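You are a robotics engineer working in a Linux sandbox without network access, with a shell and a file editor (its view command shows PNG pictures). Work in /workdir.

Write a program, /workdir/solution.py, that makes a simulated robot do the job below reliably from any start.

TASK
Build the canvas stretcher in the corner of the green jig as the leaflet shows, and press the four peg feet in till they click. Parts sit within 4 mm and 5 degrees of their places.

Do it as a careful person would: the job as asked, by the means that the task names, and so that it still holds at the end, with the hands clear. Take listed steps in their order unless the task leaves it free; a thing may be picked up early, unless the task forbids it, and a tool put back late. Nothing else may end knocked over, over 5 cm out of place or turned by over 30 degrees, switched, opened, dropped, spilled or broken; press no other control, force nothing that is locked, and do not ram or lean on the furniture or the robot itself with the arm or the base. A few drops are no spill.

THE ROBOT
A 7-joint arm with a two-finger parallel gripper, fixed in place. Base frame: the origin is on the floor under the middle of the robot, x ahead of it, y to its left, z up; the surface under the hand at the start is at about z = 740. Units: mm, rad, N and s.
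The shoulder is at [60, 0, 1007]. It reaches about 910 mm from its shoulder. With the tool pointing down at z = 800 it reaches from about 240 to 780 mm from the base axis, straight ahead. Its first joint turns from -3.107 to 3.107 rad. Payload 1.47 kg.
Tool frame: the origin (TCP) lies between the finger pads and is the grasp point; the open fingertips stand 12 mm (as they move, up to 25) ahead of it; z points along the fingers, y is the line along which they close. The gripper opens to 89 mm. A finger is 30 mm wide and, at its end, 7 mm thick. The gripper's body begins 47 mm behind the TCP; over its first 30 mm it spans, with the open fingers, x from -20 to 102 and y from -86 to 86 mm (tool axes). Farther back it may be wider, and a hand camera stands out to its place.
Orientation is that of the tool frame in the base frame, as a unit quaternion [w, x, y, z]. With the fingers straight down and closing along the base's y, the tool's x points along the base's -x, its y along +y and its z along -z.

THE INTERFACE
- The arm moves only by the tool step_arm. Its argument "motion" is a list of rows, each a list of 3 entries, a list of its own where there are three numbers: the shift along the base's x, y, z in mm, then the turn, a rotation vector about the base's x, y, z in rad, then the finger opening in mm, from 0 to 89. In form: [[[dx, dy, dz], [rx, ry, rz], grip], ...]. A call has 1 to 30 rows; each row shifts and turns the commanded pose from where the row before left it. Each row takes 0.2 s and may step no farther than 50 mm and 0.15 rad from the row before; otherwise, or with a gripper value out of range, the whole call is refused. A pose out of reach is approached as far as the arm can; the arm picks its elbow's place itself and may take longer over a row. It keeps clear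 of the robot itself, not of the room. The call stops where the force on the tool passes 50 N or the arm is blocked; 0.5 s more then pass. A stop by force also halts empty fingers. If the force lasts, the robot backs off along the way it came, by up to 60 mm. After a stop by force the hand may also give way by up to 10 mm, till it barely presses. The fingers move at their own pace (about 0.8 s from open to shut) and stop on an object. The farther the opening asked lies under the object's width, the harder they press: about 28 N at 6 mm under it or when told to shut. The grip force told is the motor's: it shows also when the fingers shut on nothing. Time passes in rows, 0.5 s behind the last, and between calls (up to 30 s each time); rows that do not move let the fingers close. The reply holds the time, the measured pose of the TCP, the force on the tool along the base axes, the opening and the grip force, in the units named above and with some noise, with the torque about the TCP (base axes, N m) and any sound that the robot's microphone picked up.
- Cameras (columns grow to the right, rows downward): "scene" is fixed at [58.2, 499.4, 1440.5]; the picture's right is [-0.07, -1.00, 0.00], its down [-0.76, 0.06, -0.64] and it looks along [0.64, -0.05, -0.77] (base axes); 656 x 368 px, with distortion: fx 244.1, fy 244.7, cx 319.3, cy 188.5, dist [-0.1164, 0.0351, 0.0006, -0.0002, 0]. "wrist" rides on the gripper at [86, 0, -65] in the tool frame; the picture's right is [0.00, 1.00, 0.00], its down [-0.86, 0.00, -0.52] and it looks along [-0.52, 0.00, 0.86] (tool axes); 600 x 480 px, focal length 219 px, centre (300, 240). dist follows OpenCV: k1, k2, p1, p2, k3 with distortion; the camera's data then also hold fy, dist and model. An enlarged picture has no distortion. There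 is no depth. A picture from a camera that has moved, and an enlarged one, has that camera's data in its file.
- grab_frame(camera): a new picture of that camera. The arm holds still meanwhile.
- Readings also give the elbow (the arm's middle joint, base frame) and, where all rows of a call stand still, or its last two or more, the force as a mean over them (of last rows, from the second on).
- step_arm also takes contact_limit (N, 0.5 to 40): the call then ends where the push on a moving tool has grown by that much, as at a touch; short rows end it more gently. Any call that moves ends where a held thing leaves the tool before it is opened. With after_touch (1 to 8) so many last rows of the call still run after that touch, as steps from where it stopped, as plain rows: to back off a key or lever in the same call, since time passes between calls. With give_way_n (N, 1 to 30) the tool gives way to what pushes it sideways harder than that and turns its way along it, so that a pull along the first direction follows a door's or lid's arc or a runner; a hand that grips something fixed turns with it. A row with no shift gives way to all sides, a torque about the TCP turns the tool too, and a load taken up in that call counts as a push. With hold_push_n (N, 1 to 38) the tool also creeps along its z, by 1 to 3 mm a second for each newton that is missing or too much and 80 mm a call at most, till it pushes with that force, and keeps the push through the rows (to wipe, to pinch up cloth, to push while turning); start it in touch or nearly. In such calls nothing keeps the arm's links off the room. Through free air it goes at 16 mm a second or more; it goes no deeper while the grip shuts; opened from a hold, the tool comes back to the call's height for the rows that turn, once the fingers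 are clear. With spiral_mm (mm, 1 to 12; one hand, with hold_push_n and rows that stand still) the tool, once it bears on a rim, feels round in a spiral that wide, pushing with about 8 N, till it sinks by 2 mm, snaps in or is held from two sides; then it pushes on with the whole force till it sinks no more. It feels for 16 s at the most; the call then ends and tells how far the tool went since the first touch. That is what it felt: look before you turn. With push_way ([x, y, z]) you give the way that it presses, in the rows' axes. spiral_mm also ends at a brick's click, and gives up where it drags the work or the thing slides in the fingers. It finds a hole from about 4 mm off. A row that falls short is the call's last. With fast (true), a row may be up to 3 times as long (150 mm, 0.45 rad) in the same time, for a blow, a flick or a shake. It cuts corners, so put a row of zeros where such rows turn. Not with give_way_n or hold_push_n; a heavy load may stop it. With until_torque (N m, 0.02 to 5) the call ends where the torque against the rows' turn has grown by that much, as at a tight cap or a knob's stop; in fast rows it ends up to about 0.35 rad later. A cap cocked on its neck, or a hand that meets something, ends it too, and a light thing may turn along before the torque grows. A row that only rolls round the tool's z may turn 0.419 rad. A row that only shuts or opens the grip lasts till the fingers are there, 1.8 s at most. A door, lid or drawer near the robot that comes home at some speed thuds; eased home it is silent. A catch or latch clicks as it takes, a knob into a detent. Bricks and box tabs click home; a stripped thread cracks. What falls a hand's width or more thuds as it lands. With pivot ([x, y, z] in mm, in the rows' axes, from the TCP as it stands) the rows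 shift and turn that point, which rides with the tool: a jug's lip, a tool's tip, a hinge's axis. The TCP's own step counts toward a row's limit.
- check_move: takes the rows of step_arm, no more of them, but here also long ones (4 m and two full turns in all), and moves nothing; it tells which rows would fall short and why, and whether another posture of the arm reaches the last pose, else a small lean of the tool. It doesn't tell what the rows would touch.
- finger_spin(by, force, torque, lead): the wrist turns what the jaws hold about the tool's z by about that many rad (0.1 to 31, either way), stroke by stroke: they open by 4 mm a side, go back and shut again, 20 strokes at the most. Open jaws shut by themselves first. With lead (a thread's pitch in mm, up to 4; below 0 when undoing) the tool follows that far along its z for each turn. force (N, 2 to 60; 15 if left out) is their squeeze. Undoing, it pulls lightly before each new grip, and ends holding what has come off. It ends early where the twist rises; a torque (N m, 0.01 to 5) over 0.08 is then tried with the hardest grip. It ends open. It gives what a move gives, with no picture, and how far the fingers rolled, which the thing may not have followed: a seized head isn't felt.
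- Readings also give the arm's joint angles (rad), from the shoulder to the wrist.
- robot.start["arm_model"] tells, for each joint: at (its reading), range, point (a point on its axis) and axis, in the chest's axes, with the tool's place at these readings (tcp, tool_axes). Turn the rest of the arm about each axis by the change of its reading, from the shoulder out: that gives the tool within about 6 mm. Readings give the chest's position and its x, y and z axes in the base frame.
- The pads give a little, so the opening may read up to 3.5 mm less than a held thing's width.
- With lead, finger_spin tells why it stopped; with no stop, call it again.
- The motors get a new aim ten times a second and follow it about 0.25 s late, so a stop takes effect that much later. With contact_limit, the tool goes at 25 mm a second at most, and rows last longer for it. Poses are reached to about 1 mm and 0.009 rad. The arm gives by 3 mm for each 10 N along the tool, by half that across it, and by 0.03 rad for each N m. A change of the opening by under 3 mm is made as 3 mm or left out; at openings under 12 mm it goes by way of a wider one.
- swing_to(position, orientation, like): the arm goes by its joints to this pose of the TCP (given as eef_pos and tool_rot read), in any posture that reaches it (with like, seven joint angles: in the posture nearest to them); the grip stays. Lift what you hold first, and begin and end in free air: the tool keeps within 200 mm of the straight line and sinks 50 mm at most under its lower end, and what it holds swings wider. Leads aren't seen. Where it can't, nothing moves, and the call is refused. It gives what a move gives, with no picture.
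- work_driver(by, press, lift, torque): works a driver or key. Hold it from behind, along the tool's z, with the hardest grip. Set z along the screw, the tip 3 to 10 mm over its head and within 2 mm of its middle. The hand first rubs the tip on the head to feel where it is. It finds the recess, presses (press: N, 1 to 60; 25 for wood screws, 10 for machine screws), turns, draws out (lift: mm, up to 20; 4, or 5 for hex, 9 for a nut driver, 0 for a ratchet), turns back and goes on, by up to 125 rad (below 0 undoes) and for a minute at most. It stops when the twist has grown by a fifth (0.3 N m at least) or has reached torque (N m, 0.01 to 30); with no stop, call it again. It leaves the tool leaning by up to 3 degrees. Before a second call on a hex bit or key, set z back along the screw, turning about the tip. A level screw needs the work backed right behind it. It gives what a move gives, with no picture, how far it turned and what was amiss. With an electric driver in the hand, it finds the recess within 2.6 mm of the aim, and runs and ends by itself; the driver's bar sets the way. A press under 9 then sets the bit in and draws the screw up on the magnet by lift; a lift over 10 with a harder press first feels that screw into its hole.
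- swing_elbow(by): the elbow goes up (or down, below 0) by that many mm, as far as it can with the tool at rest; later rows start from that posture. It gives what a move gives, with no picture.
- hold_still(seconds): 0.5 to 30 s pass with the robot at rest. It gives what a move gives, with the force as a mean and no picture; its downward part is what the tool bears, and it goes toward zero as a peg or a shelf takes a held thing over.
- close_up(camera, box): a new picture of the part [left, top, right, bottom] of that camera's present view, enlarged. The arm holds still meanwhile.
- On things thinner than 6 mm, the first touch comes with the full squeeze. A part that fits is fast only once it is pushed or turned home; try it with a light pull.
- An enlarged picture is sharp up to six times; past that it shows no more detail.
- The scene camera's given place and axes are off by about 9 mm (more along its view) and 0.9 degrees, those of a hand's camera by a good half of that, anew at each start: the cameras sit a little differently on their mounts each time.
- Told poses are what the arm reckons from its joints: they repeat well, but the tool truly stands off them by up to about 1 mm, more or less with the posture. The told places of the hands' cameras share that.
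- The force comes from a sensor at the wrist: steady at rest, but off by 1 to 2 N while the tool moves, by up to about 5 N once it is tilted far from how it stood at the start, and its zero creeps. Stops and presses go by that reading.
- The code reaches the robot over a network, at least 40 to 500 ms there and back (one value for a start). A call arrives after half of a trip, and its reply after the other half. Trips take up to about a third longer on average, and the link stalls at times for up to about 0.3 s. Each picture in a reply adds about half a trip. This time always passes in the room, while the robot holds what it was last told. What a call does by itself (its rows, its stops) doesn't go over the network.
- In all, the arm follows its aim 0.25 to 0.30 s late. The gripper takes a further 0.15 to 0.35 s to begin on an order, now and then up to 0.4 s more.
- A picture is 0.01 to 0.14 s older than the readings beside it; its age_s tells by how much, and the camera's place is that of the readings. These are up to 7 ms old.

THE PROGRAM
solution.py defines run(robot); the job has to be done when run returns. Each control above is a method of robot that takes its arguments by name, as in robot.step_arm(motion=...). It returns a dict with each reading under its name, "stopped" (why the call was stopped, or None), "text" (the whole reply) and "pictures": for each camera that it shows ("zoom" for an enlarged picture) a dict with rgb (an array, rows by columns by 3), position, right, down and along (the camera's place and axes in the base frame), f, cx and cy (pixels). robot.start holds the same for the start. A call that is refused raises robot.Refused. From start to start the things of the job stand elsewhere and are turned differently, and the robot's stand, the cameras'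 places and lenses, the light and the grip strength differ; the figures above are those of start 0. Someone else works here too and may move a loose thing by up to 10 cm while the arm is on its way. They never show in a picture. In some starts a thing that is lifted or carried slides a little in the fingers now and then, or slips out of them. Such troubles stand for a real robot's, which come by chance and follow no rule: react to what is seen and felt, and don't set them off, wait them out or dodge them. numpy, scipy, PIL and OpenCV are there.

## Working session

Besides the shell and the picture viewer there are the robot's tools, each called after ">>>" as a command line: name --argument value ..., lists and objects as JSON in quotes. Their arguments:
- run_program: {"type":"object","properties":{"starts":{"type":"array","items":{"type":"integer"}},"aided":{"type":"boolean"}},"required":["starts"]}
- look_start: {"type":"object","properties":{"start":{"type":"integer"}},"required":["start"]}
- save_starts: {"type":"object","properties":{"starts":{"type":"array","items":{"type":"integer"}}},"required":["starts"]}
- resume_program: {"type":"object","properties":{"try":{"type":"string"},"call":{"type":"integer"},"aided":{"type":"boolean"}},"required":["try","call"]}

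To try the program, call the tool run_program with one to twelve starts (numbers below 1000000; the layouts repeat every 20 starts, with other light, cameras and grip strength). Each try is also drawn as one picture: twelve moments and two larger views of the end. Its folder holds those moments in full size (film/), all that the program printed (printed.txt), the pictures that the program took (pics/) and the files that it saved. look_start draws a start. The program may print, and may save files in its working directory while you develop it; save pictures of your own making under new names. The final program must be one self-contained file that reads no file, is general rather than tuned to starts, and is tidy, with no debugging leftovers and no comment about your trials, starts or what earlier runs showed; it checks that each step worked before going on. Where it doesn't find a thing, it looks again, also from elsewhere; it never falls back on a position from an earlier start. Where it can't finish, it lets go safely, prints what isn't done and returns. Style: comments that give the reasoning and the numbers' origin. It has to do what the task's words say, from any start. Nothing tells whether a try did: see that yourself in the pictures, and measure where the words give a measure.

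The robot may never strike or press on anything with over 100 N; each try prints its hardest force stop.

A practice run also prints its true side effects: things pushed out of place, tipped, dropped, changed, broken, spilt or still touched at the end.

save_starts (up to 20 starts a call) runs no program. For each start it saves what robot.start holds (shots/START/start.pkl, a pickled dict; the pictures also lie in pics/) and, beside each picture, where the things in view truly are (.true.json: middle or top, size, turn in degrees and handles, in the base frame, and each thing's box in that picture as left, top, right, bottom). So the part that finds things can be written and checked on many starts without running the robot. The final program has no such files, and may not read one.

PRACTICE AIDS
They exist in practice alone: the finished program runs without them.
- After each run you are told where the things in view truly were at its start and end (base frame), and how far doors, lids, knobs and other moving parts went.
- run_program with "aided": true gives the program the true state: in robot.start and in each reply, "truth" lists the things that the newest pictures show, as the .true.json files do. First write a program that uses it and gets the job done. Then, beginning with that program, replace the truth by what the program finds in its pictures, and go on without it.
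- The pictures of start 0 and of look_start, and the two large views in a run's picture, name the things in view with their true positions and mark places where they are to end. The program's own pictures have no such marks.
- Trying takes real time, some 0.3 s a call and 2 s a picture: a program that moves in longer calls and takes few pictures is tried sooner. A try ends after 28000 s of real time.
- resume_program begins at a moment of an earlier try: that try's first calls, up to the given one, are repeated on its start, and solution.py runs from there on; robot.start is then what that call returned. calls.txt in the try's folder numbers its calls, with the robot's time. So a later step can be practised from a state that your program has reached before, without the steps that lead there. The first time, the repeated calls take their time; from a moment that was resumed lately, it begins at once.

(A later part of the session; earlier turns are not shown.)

>>> run_program --starts '[97,98,99,100,101,102,103,104,105,106,107,108]'

```text
start 97: the program ran to its end; ended at 1294 s after 844 calls; force stops 0; side effects: none; picture: runs/048_start97/film.png
truly, at the start (base frame, mm): long bar middle [441.0, 454.0, 755.0], turned 175.0 degrees; long bar middle [478.0, 315.0, 755.0], turned -11.0 degrees; cross brace middle [416.0, 391.0, 755.0], turned 175.0 degrees; short bar middle [459.0, -164.0, 755.0], turned 180.0 degrees; short bar middle [452.0, -230.0, 755.0], turned 180.0 degrees; peg foot middle [339.0, -375.0, 749.0], turned 98.0 degrees; peg foot middle [307.0, -254.0, 749.0], turned 130.0 degrees; peg foot middle [466.0, -333.0, 751.0], turned -117.0 degrees; peg foot middle [609.0, -239.0, 749.0], turned -77.0 degrees; long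 bar board middle [436.0, 390.0, 743.0], turned -95.0 degrees; corner jig middle [455.0, 60.0, 754.0], turned -90.0 degrees; yellow towel middle [635.0, 586.0, 762.0], its own corners [[579.0, 630.0, 741.0], [541.0, 546.0, 768.0], [567.0, 519.0, 741.0], [775.0, 524.0, 743.0]], 28% lying open
truly, at the end (base frame, mm): long bar middle [390.0, 65.0, 769.0], turned 90.0 degrees; long bar middle [560.0, 64.0, 769.0], turned -90.0 degrees; cross brace middle [475.0, 64.0, 769.0], turned 0.0 degrees; short bar middle [475.0, 175.0, 769.0], turned 180.0 degrees; short bar middle [475.0, -46.0, 769.0], turned -180.0 degrees; peg foot middle [390.0, -45.0, 785.0], turned 168.0 degrees; peg foot middle [559.0, -46.0, 785.0], turned -103.0 degrees; peg foot middle [390.0, 175.0, 785.0], turned -84.0 degrees; peg foot middle [560.0, 174.0, 785.0], turned 109.0 degrees; corner jig middle [455.0, 60.0, 754.0], turned -90.0 degrees; stretcher leaflet middle [746.0, 28.0, 873.0], turned -86.0 degrees; long bar board middle [436.0, 390.0, 743.0], turned -95.0 degrees; short bar board middle [453.0, -231.0, 749.0], turned -91.0 degrees
Looking again: stopped in row 9: the held thing left the tool; the commanded pose is now the measured one.
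Looking again: stopped in row 10: the held thing left the tool; the commanded pose is now the measured one.
Looking again: stopped in row 18: the held thing left the tool; the commanded pose is now the measured one.
The stretcher is built and its four pegs have clicked in.

start 98: the program ran to its end; ended at 864 s after 540 calls; force stops 0; side effects: none; picture: runs/048_start98/film.png
truly, at the start (base frame, mm): long bar middle [135.0, 650.0, 755.0], turned -135.0 degrees; long bar middle [228.0, 562.0, 755.0], turned -135.0 degrees; cross brace middle [166.0, 590.0, 755.0], turned -135.0 degrees; short bar middle [547.0, 244.0, 755.0], turned -135.0 degrees; short bar middle [588.0, 192.0, 755.0], turned -135.0 degrees; peg foot middle [486.0, 92.0, 749.0], turned -35.0 degrees; peg foot middle [652.0, 57.0, 749.0], turned 27.0 degrees; peg foot middle [685.0, 320.0, 749.0], turned 28.0 degrees; peg foot middle [691.0, 126.0, 749.0], turned -58.0 degrees; corner jig middle [385.0, 400.0, 754.0], turned -45.0 degrees; short bar board middle [590.0, 194.0, 749.0], turned -45.0 degrees; stretcher leaflet middle [549.0, 660.0, 873.0], turned -40.0 degrees
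truly, at the end (base frame, mm): long bar middle [336.0, 357.0, 769.0], turned 135.0 degrees; long bar middle [457.0, 476.0, 769.0], turned -45.0 degrees; cross brace middle [397.0, 417.0, 769.0], turned 45.0 degrees; short bar middle [319.0, 495.0, 769.0], turned -135.0 degrees; short bar middle [475.0, 338.0, 769.0], turned -135.0 degrees; peg foot middle [535.0, 398.0, 785.0], turned -79.0 degrees; peg foot middle [414.0, 279.0, 785.0], turned -46.0 degrees; peg foot middle [379.0, 554.0, 785.0], turned 174.0 degrees; peg foot middle [259.0, 435.0, 785.0], turned 80.0 degrees; corner jig middle [385.0, 400.0, 754.0], turned -45.0 degrees; short bar board middle [590.0, 194.0, 749.0], turned -45.0 degrees; long bar board middle [180.0, 605.0, 743.0], turned -45.0 degrees; stretcher leaflet middle [549.0, 660.0, 873.0], turned -40.0 degrees
truly, parts that move: brown carton back bottom flap turns from 90 (shut) to 0 (open) degrees: 0 at the start, 0 to 0 on the way, 0 at the end; brown carton right bottom flap turns from 90 (shut) to 0 (open) degrees: -0 at the start, -0 to -0 on the way, -0 at the end; brown carton back wall turns from 90 (shut) to 0 (open) degrees: 178 at the start, 178 to 178 on the way, 178 at the end; brown carton front bottom flap turns from 90 (shut) to 0 (open) degrees: 0 at the start, 0 to 0 on the way, 0 at the end
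The stretcher is built and its four pegs have clicked in.

start 99: the program ran to its end; ended at 966 s after 537 calls; force stops 0; side effects: none; picture: runs/048_start99/film.png
truly, at the start (base frame, mm): long bar middle [428.0, 301.0, 755.0], turned 174.0 degrees; long bar middle [418.0, 173.0, 755.0], turned 174.0 degrees; cross brace middle [401.0, 239.0, 755.0], turned 174.0 degrees; short bar middle [459.0, -264.0, 755.0], turned -180.0 degrees; short bar middle [452.0, -330.0, 755.0], turned -180.0 degrees; peg foot middle [295.0, -474.0, 749.0], turned 104.0 degrees; peg foot middle [292.0, -354.0, 749.0], turned 21.0 degrees; peg foot middle [512.0, -372.0, 755.0], turned 178.0 degrees; peg foot middle [622.0, -333.0, 749.0], turned -168.0 degrees; corner jig middle [455.0, -40.0, 754.0], turned -90.0 degrees; long bar board middle [421.0, 237.0, 743.0], turned -96.0 degrees; stretcher leaflet middle [779.0, 50.0, 873.0], turned -95.0 degrees
truly, at the end (base frame, mm): long bar middle [390.0, -36.0, 769.0], turned 90.0 degrees; long bar middle [560.0, -36.0, 769.0], turned -90.0 degrees; cross brace middle [475.0, -37.0, 769.0], turned 0.0 degrees; short bar middle [475.0, 74.0, 769.0], turned 180.0 degrees; short bar middle [475.0, -147.0, 769.0], turned 0.0 degrees; peg foot middle [390.0, 74.0, 785.0], turned 117.0 degrees; peg foot middle [559.0, -146.0, 785.0], turned -84.0 degrees; peg foot middle [390.0, -146.0, 785.0], turned -135.0 degrees; peg foot middle [560.0, 74.0, 785.0], turned 93.0 degrees; corner jig middle [455.0, -40.0, 754.0], turned -90.0 degrees; long bar board middle [421.0, 237.0, 743.0], turned -96.0 degrees; short bar board middle [455.0, -330.0, 749.0], turned -90.0 degrees; stretcher leaflet middle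 [779.0, 50.0, 873.0], turned -95.0 degrees
Looking again: the peg foot is not where it was.
The stretcher is built and its four pegs have clicked in.

start 100: the program ran to its end; ended at 876 s after 536 calls; force stops 0; side effects: none; picture: runs/048_start100/film.png
truly, at the start (base frame, mm): long bar middle [172.0, 597.0, 755.0], turned -131.0 degrees; long bar middle [271.0, 517.0, 755.0], turned -131.0 degrees; cross brace middle [207.0, 541.0, 755.0], turned -131.0 degrees; short bar middle [582.0, 209.0, 755.0], turned -135.0 degrees; short bar middle [553.0, 92.0, 755.0], turned -128.0 degrees; peg foot middle [559.0, -9.0, 749.0], turned 0.0 degrees; peg foot middle [654.0, 60.0, 755.0], turned 54.0 degrees; peg foot middle [716.0, 296.0, 749.0], turned -76.0 degrees; peg foot middle [771.0, 242.0, 749.0], turned -43.0 degrees; long bar board middle [220.0, 556.0, 743.0], turned -41.0 degrees; corner jig middle [421.0, 364.0, 754.0], turned -45.0 degrees
truly, at the end (base frame, mm): long bar middle [373.0, 321.0, 769.0], turned 135.0 degrees; long bar middle [492.0, 441.0, 769.0], turned -45.0 degrees; cross brace middle [432.0, 381.0, 769.0], turned -135.0 degrees; short bar middle [354.0, 459.0, 769.0], turned -135.0 degrees; short bar middle [510.0, 303.0, 769.0], turned 45.0 degrees; peg foot middle [451.0, 244.0, 785.0], turned -44.0 degrees; peg foot middle [295.0, 399.0, 785.0], turned 98.0 degrees; peg foot middle [414.0, 519.0, 785.0], turned 163.0 degrees; peg foot middle [570.0, 363.0, 785.0], turned -63.0 degrees; corner jig middle [421.0, 364.0, 754.0], turned -45.0 degrees; long bar board middle [220.0, 556.0, 743.0], turned -41.0 degrees; short bar board middle [628.0, 162.0, 749.0], turned -45.0 degrees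; stretcher leaflet middle [724.0, 499.0, 873.0], turned -47.0 degrees
The stretcher is built and its four pegs have clicked in.

start 101: the program ran to its end; ended at 1016 s after 577 calls; force stops 0; side effects: none; picture: runs/048_start101/film.png
truly, at the start (base frame, mm): long bar middle [82.0, 702.0, 755.0], turned -136.0 degrees; long bar middle [173.0, 613.0, 755.0], turned -136.0 degrees; cross brace middle [112.0, 642.0, 755.0], turned -136.0 degrees; short bar middle [511.0, 279.0, 755.0], turned -135.0 degrees; short bar middle [553.0, 228.0, 755.0], turned -135.0 degrees; peg foot middle [422.0, 180.0, 751.0], turned -151.0 degrees; peg foot middle [580.0, 50.0, 749.0], turned -154.0 degrees; peg foot middle [745.0, 272.0, 749.0], turned -8.0 degrees; peg foot middle [668.0, 286.0, 754.0], turned 79.0 degrees; corner jig middle [350.0, 435.0, 754.0], turned -45.0 degrees; long bar board middle [126.0, 656.0, 743.0], turned -46.0 degrees
truly, at the end (base frame, mm): long bar middle [302.0, 391.0, 769.0], turned 135.0 degrees; long bar middle [421.0, 511.0, 769.0], turned -45.0 degrees; cross brace middle [362.0, 452.0, 769.0], turned 45.0 degrees; short bar middle [283.0, 530.0, 769.0], turned -135.0 degrees; short bar middle [440.0, 374.0, 769.0], turned -135.0 degrees; peg foot middle [344.0, 589.0, 785.0], turned 180.0 degrees; peg foot middle [380.0, 314.0, 785.0], turned -42.0 degrees; peg foot middle [224.0, 469.0, 785.0], turned 162.0 degrees; peg foot middle [499.0, 433.0, 785.0], turned -90.0 degrees; corner jig middle [350.0, 435.0, 754.0], turned -45.0 degrees; stretcher leaflet middle [569.0, 585.0, 873.0], turned -46.0 degrees; short bar board middle [556.0, 230.0, 749.0], turned -45.0 degrees; long bar board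 middle [126.0, 656.0, 743.0], turned -46.0 degrees
Looking again: the short bar is not where it was.
The stretcher is built and its four pegs have clicked in.

start 102: the program ran to its end; ended at 929 s after 581 calls; force stops 0; side effects: none; picture: runs/048_start102/film.png
truly, at the start (base frame, mm): long bar middle [21.0, 659.0, 749.0], turned -119.0 degrees; long bar middle [222.0, 564.0, 755.0], turned -132.0 degrees; cross brace middle [123.0, 529.0, 755.0], turned -128.0 degrees; short bar middle [547.0, 244.0, 755.0], turned -135.0 degrees; short bar middle [588.0, 192.0, 755.0], turned -135.0 degrees; peg foot middle [640.0, 106.0, 754.0], turned -62.0 degrees; peg foot middle [490.0, 85.0, 749.0], turned -55.0 degrees; peg foot middle [751.0, 275.0, 749.0], turned -68.0 degrees; peg foot middle [695.0, 129.0, 749.0], turned -33.0 degrees; corner jig middle [385.0, 400.0, 754.0], turned -45.0 degrees; long bar board middle [172.0, 604.0, 743.0], turned -42.0 degrees
truly, at the end (base frame, mm): long bar middle [338.0, 355.0, 769.0], turned 135.0 degrees; long bar middle [457.0, 476.0, 769.0], turned -45.0 degrees; cross brace middle [398.0, 415.0, 769.0], turned -135.0 degrees; short bar middle [319.0, 494.0, 769.0], turned 45.0 degrees; short bar middle [476.0, 338.0, 769.0], turned -135.0 degrees; peg foot middle [260.0, 433.0, 785.0], turned 131.0 degrees; peg foot middle [379.0, 553.0, 785.0], turned 162.0 degrees; peg foot middle [535.0, 398.0, 785.0], turned -91.0 degrees; peg foot middle [415.0, 277.0, 785.0], turned 155.0 degrees; corner jig middle [385.0, 400.0, 754.0], turned -45.0 degrees; short bar board middle [591.0, 195.0, 749.0], turned -45.0 degrees; stretcher leaflet middle [569.0, 656.0, 873.0], turned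 -29.0 degrees; long bar board middle [172.0, 604.0, 743.0], turned -42.0 degrees
truly, parts that move: brown carton back bottom flap turns from 90 (shut) to 0 (open) degrees: 0 at the start, 0 to 0 on the way, 0 at the end; brown carton front bottom flap turns from 90 (shut) to 0 (open) degrees: 0 at the start, 0 to 0 on the way, 0 at the end
Looking again: the fingers met something beside the short bar.
The stretcher is built and its four pegs have clicked in.

start 103: the program ran to its end; ended at 918 s after 569 calls; force stops 0; side effects: none; picture: runs/048_start103/film.png
truly, at the start (base frame, mm): long bar middle [27.0, 686.0, 755.0], turned -136.0 degrees; long bar middle [119.0, 597.0, 755.0], turned -136.0 degrees; cross brace middle [57.0, 626.0, 755.0], turned -136.0 degrees; short bar middle [419.0, 284.0, 755.0], turned 40.0 degrees; short bar middle [482.0, 228.0, 755.0], turned -135.0 degrees; peg foot middle [520.0, 71.0, 749.0], turned 78.0 degrees; peg foot middle [332.0, 172.0, 749.0], turned 139.0 degrees; peg foot middle [660.0, 229.0, 749.0], turned 164.0 degrees; peg foot middle [639.0, 184.0, 749.0], turned 153.0 degrees; short bar board middle [484.0, 230.0, 749.0], turned -45.0 degrees; corner jig middle [279.0, 435.0, 754.0], turned -45.0 degrees; stretcher leaflet middle [563.0, 574.0, 873.0], turned -53.0 degrees
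truly, at the end (base frame, mm): long bar middle [231.0, 391.0, 769.0], turned 135.0 degrees; long bar middle [350.0, 512.0, 769.0], turned -45.0 degrees; cross brace middle [291.0, 452.0, 769.0], turned 45.0 degrees; short bar middle [213.0, 530.0, 769.0], turned 45.0 degrees; short bar middle [369.0, 374.0, 769.0], turned -135.0 degrees; peg foot middle [428.0, 434.0, 785.0], turned -35.0 degrees; peg foot middle [273.0, 589.0, 785.0], turned -174.0 degrees; peg foot middle [154.0, 469.0, 785.0], turned 142.0 degrees; peg foot middle [308.0, 313.0, 785.0], turned 10.0 degrees; corner jig middle [279.0, 435.0, 754.0], turned -45.0 degrees; long bar board middle [72.0, 640.0, 743.0], turned -46.0 degrees; stretcher leaflet middle [563.0, 574.0, 873.0], turned -53.0 degrees; short bar board middle [484.0, 230.0, 749.0], turned -45.0 degrees
Looking again: the long bar is not where it was.
The stretcher is built and its four pegs have clicked in.

start 104: the program ran to its end; ended at 1087 s after 610 calls; force stops 0; side effects: none; picture: runs/048_start104/film.png
truly, at the start (base frame, mm): long bar middle [128.0, 550.0, 755.0], turned -139.0 degrees; long bar middle [215.0, 456.0, 755.0], turned -139.0 degrees; cross brace middle [155.0, 488.0, 755.0], turned -139.0 degrees; short bar middle [547.0, 173.0, 755.0], turned -135.0 degrees; short bar middle [588.0, 122.0, 755.0], turned -135.0 degrees; peg foot middle [606.0, -35.0, 749.0], turned -65.0 degrees; peg foot middle [457.0, 19.0, 749.0], turned 92.0 degrees; peg foot middle [675.0, 64.0, 754.0], turned -75.0 degrees; peg foot middle [618.0, 107.0, 755.0], turned 139.0 degrees; corner jig middle [385.0, 329.0, 754.0], turned -45.0 degrees; short bar board middle [590.0, 124.0,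 749.0], turned -45.0 degrees; stretcher leaflet middle [548.0, 613.0, 873.0], turned -43.0 degrees; long bar board middle [170.0, 502.0, 743.0], turned -49.0 degrees
truly, at the end (base frame, mm): long bar middle [337.0, 286.0, 769.0], turned 135.0 degrees; long bar middle [457.0, 405.0, 769.0], turned -45.0 degrees; cross brace middle [397.0, 346.0, 769.0], turned 45.0 degrees; short bar middle [319.0, 424.0, 769.0], turned -135.0 degrees; short bar middle [475.0, 268.0, 769.0], turned 45.0 degrees; peg foot middle [414.0, 208.0, 785.0], turned 171.0 degrees; peg foot middle [379.0, 483.0, 785.0], turned 91.0 degrees; peg foot middle [259.0, 363.0, 785.0], turned 123.0 degrees; peg foot middle [535.0, 327.0, 785.0], turned -10.0 degrees; corner jig middle [385.0, 329.0, 754.0], turned -45.0 degrees; long bar board middle [170.0, 502.0, 743.0], turned -49.0 degrees; stretcher leaflet middle [548.0, 613.0, 873.0], turned -43.0 degrees; short bar board middle [591.0, 124.0, 749.0], turned -45.0 degrees
truly, parts that move: brown carton back bottom flap turns from 90 (shut) to 0 (open) degrees: 0 at the start, 0 to 0 on the way, 0 at the end; brown carton front bottom flap turns from 90 (shut) to 0 (open) degrees: 0 at the start, 0 to 0 on the way, 0 at the end; brown carton left bottom flap turns from 90 (shut) to 0 (open) degrees: 0 at the start, 0 to 0 on the way, 0 at the end
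Looking again: stopped in row 10: the held thing left the tool; the commanded pose is now the measured one.
Looking again: stopped in row 20: the held thing left the tool; the commanded pose is now the measured one.
Looking again: stopped in row 18: the held thing left the tool; the commanded pose is now the measured one.
The stretcher is built and its four pegs have clicked in.

start 105: the program ran to its end; ended at 1124 s after 634 calls; force stops 0; side effects: none; picture: runs/048_start105/film.png
truly, at the start (base frame, mm): long bar middle [406.0, 316.0, 755.0], turned 178.0 degrees; long bar middle [459.0, 189.0, 755.0], turned -176.0 degrees; cross brace middle [431.0, 251.0, 755.0], turned -176.0 degrees; short bar middle [459.0, -264.0, 755.0], turned -180.0 degrees; short bar middle [289.0, -327.0, 749.0], turned 96.0 degrees; peg foot middle [397.0, -454.0, 749.0], turned 105.0 degrees; peg foot middle [394.0, -312.0, 755.0], turned -1.0 degrees; peg foot middle [609.0, -294.0, 749.0], turned 142.0 degrees; peg foot middle [594.0, -399.0, 749.0], turned -87.0 degrees; corner jig middle [455.0, -40.0, 754.0], turned -90.0 degrees; stretcher leaflet middle [719.0, -4.0, 873.0], turned -88.0 degrees; long bar board middle [451.0, 252.0, 743.0], turned -86.0 degrees
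truly, at the end (base frame, mm): long bar middle [390.0, -37.0, 769.0], turned 90.0 degrees; long bar middle [560.0, -38.0, 769.0], turned -90.0 degrees; cross brace middle [475.0, -37.0, 769.0], turned -180.0 degrees; short bar middle [475.0, 72.0, 769.0], turned 180.0 degrees; short bar middle [475.0, -148.0, 769.0], turned -180.0 degrees; peg foot middle [390.0, -147.0, 785.0], turned -153.0 degrees; peg foot middle [560.0, 72.0, 785.0], turned 100.0 degrees; peg foot middle [560.0, -148.0, 785.0], turned -91.0 degrees; peg foot middle [390.0, 73.0, 785.0], turned 133.0 degrees; corner jig middle [455.0, -40.0, 754.0], turned -90.0 degrees; stretcher leaflet middle [719.0, -4.0, 873.0], turned -88.0 degrees; long bar board middle [451.0, 252.0, 743.0], turned -86.0 degrees; short bar board middle [455.0, -330.0, 749.0], turned -90.0 degrees
Looking again: the long bar is not where it was.
The stretcher is built and its four pegs have clicked in.

start 106: the program ran to its end; ended at 908 s after 548 calls; force stops 0; side effects: none; picture: runs/048_start106/film.png
truly, at the start (base frame, mm): long bar middle [163.0, 598.0, 755.0], turned -136.0 degrees; long bar middle [295.0, 522.0, 755.0], turned -141.0 degrees; cross brace middle [193.0, 538.0, 755.0], turned -136.0 degrees; short bar middle [582.0, 209.0, 755.0], turned -135.0 degrees; short bar middle [593.0, 150.0, 755.0], turned -135.0 degrees; peg foot middle [694.0, 34.0, 749.0], turned -88.0 degrees; peg foot middle [599.0, -11.0, 749.0], turned -90.0 degrees; peg foot middle [764.0, 253.0, 749.0], turned -77.0 degrees; peg foot middle [723.0, 120.0, 754.0], turned -25.0 degrees; short bar board middle [626.0, 159.0, 749.0], turned -45.0 degrees
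truly, at the end (base frame, mm): long bar middle [373.0, 320.0, 769.0], turned 135.0 degrees; long bar middle [493.0, 440.0, 769.0], turned -45.0 degrees; cross brace middle [433.0, 380.0, 769.0], turned 45.0 degrees; short bar middle [355.0, 458.0, 769.0], turned -135.0 degrees; short bar middle [511.0, 302.0, 769.0], turned -135.0 degrees; peg foot middle [451.0, 242.0, 785.0], turned -47.0 degrees; peg foot middle [296.0, 397.0, 785.0], turned 41.0 degrees; peg foot middle [415.0, 518.0, 785.0], turned -177.0 degrees; peg foot middle [570.0, 362.0, 785.0], turned -116.0 degrees; corner jig middle [421.0, 364.0, 754.0], turned -45.0 degrees; long bar board middle [207.0, 551.0, 743.0], turned -46.0 degrees; stretcher leaflet middle [633.0, 585.0, 873.0], turned -41.0 degrees; short bar board middle [626.0, 159.0, 749.0], turned -45.0 degrees
The stretcher is built and its four pegs have clicked in.

start 107: the program ran to its end; ended at 1018 s after 637 calls; force stops 0; side effects: none; picture: runs/048_start107/film.png
truly, at the start (base frame, mm): long bar middle [447.0, 273.0, 755.0], turned -176.0 degrees; long bar middle [461.0, 146.0, 755.0], turned -176.0 degrees; cross brace middle [388.0, 206.0, 755.0], turned 4.0 degrees; short bar middle [459.0, -314.0, 755.0], turned -180.0 degrees; short bar middle [452.0, -380.0, 755.0], turned -180.0 degrees; peg foot middle [304.0, -443.0, 749.0], turned -17.0 degrees; peg foot middle [327.0, -319.0, 751.0], turned 168.0 degrees; peg foot middle [618.0, -391.0, 749.0], turned -56.0 degrees; peg foot middle [427.0, -517.0, 749.0], turned 49.0 degrees; corner jig middle [455.0, -90.0, 754.0], turned -90.0 degrees; long bar board middle [452.0, 209.0, 743.0], turned -86.0 degrees
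truly, at the end (base frame, mm): long bar middle [391.0, -87.0, 769.0], turned 90.0 degrees; long bar middle [560.0, -87.0, 769.0], turned -90.0 degrees; cross brace middle [476.0, -86.0, 769.0], turned 0.0 degrees; short bar middle [476.0, 24.0, 769.0], turned -180.0 degrees; short bar middle [476.0, -197.0, 769.0], turned 0.0 degrees; peg foot middle [391.0, 23.0, 785.0], turned 119.0 degrees; peg foot middle [560.0, 23.0, 785.0], turned 95.0 degrees; peg foot middle [560.0, -197.0, 785.0], turned -92.0 degrees; peg foot middle [391.0, -197.0, 785.0], turned -129.0 degrees; corner jig middle [456.0, -90.0, 754.0], turned -90.0 degrees; long bar board middle [452.0, 209.0, 743.0], turned -86.0 degrees; stretcher leaflet middle [758.0, -98.0, 873.0], turned -90.0 degrees; short bar board middle [455.0, -380.0, 749.0], turned -90.0 degrees
Looking again: the long bar is not where it was.
Looking again: the long bar is not where it was.
Looking again: the short bar is not where it was.
The stretcher is built and its four pegs have clicked in.

start 108: the program ran to its end; ended at 968 s after 633 calls; force stops 0; side effects: none; picture: runs/048_start108/film.png
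truly, at the start (base frame, mm): long bar middle [86.0, 591.0, 753.0], turned 48.0 degrees; long bar middle [295.0, 534.0, 755.0], turned 34.0 degrees; cross brace middle [202.0, 555.0, 755.0], turned -135.0 degrees; short bar middle [582.0, 209.0, 755.0], turned -135.0 degrees; short bar middle [624.0, 157.0, 755.0], turned -135.0 degrees; peg foot middle [691.0, 78.0, 751.0], turned -109.0 degrees; peg foot middle [533.0, 16.0, 749.0], turned -168.0 degrees; peg foot middle [807.0, 197.0, 749.0], turned -13.0 degrees; peg foot middle [756.0, 262.0, 749.0], turned 32.0 degrees; corner jig middle [421.0, 364.0, 754.0], turned -45.0 degrees; short bar board middle [626.0, 159.0, 749.0], turned -45.0 degrees
truly, at the end (base frame, mm): long bar middle [372.0, 321.0, 769.0], turned 135.0 degrees; long bar middle [492.0, 440.0, 769.0], turned -45.0 degrees; cross brace middle [432.0, 381.0, 769.0], turned -136.0 degrees; short bar middle [354.0, 459.0, 769.0], turned -135.0 degrees; short bar middle [511.0, 303.0, 769.0], turned -135.0 degrees; peg foot middle [294.0, 399.0, 785.0], turned 93.0 degrees; peg foot middle [570.0, 362.0, 785.0], turned -102.0 degrees; peg foot middle [450.0, 243.0, 785.0], turned -31.0 degrees; peg foot middle [415.0, 518.0, 785.0], turned 177.0 degrees; corner jig middle [421.0, 364.0, 754.0], turned -45.0 degrees; short bar board middle [626.0, 159.0, 749.0], turned -45.0 degrees; stretcher leaflet middle [569.0, 644.0, 873.0], turned -49.0 degrees; long bar board middle [216.0, 569.0, 743.0], turned -45.0 degrees
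Looking again: the long bar is not where it was.
The stretcher is built and its four pegs have clicked in.
```

```bash
cd /workdir && cmp solution.py tmp/final_048.py && echo same && wc -l solution.py && python3 -m py_compile solution.py && echo compiles && ls runs | grep 048 && ls runs/048_start105
```

```text
same
2199 solution.py
compiles
048_start100
048_start101
048_start102
048_start103
048_start104
048_start105
048_start106
048_start107
048_start108
048_start97
048_start98
048_start99
calls.txt
film
film.png
pics
printed.txt
solution.py
```

View /workdir/runs/048_start105/film.png

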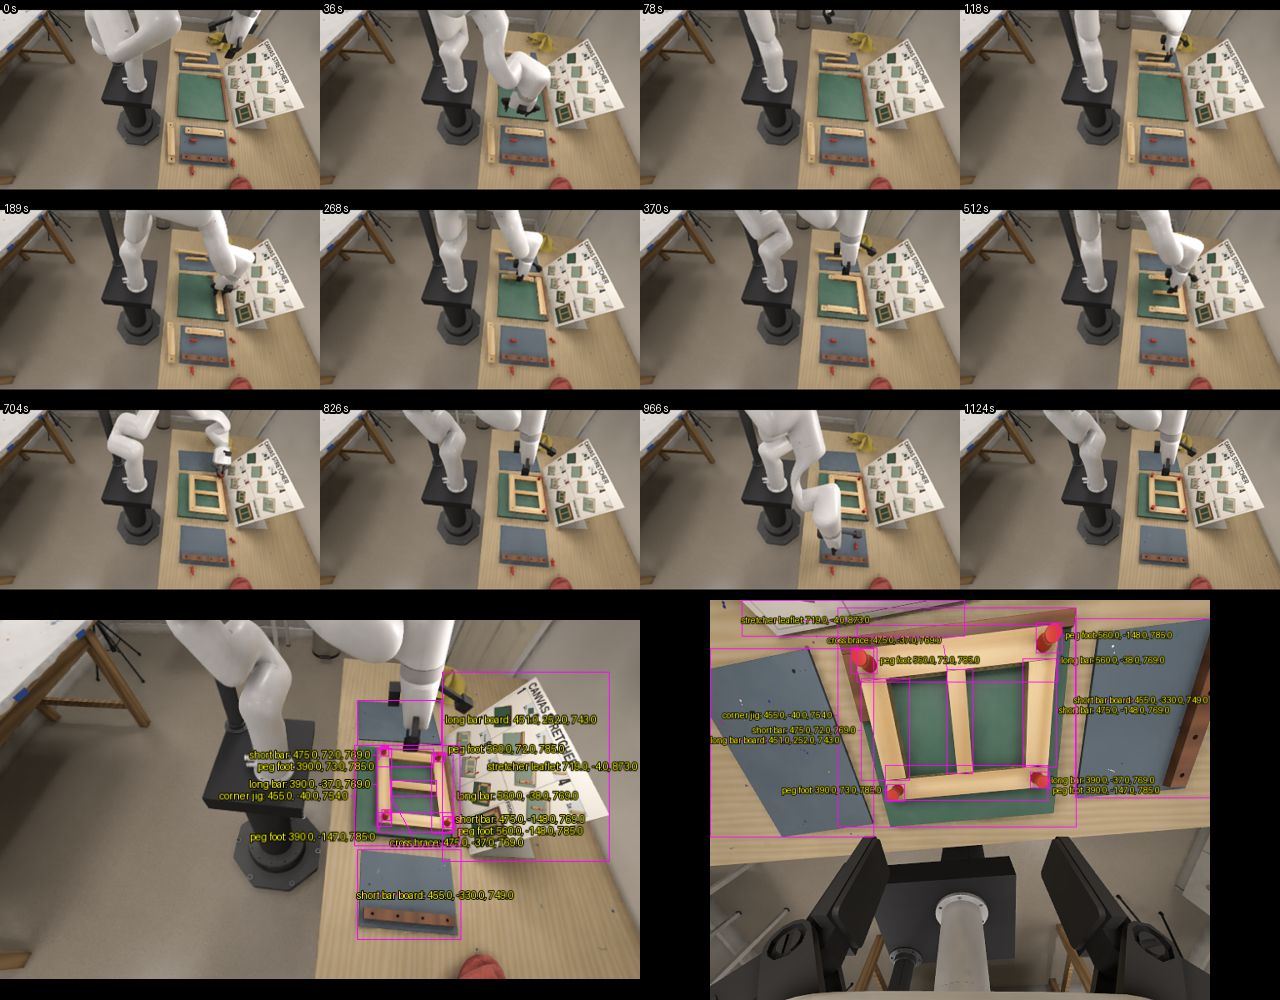

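```bash
cd /workdir && cmp solution.py runs/048_start105/solution.py && echo "same as run"; for s in 97 98 99 100 101 102 103 104 105 106 107 108; do echo "== $s"; cat runs/048_start$s/printed.txt | tail -n 14; done
```

```text
same as run
== 97
Looking again: stopped in row 9: the held thing left the tool; the commanded pose is now the measured one.
Looking again: stopped in row 10: the held thing left the tool; the commanded pose is now the measured one.
Looking again: stopped in row 18: the held thing left the tool; the commanded pose is now the measured one.
The stretcher is built and its four pegs have clicked in.
== 98
The stretcher is built and its four pegs have clicked in.
== 99
Looking again: the peg foot is not where it was.
The stretcher is built and its four pegs have clicked in.
== 100
The stretcher is built and its four pegs have clicked in.
== 101
Looking again: the short bar is not where it was.
The stretcher is built and its four pegs have clicked in.
== 102
Looking again: the fingers met something beside the short bar.
The stretcher is built and its four pegs have clicked in.
== 103
Looking again: the long bar is not where it was.
The stretcher is built and its four pegs have clicked in.
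== 104
Looking again: stopped in row 10: the held thing left the tool; the commanded pose is now the measured one.
Looking again: stopped in row 20: the held thing left the tool; the commanded pose is now the measured one.
Looking again: stopped in row 18: the held thing left the tool; the commanded pose is now the measured one.
The stretcher is built and its four pegs have clicked in.
== 105
Looking again: the long bar is not where it was.
The stretcher is built and its four pegs have clicked in.
== 106
The stretcher is built and its four pegs have clicked in.
== 107
Looking again: the long bar is not where it was.
Looking again: the long bar is not where it was.
Looking again: the short bar is not where it was.
The stretcher is built and its four pegs have clicked in.
== 108
Looking again: the long bar is not where it was.
The stretcher is built and its four pegs have clicked in.
```

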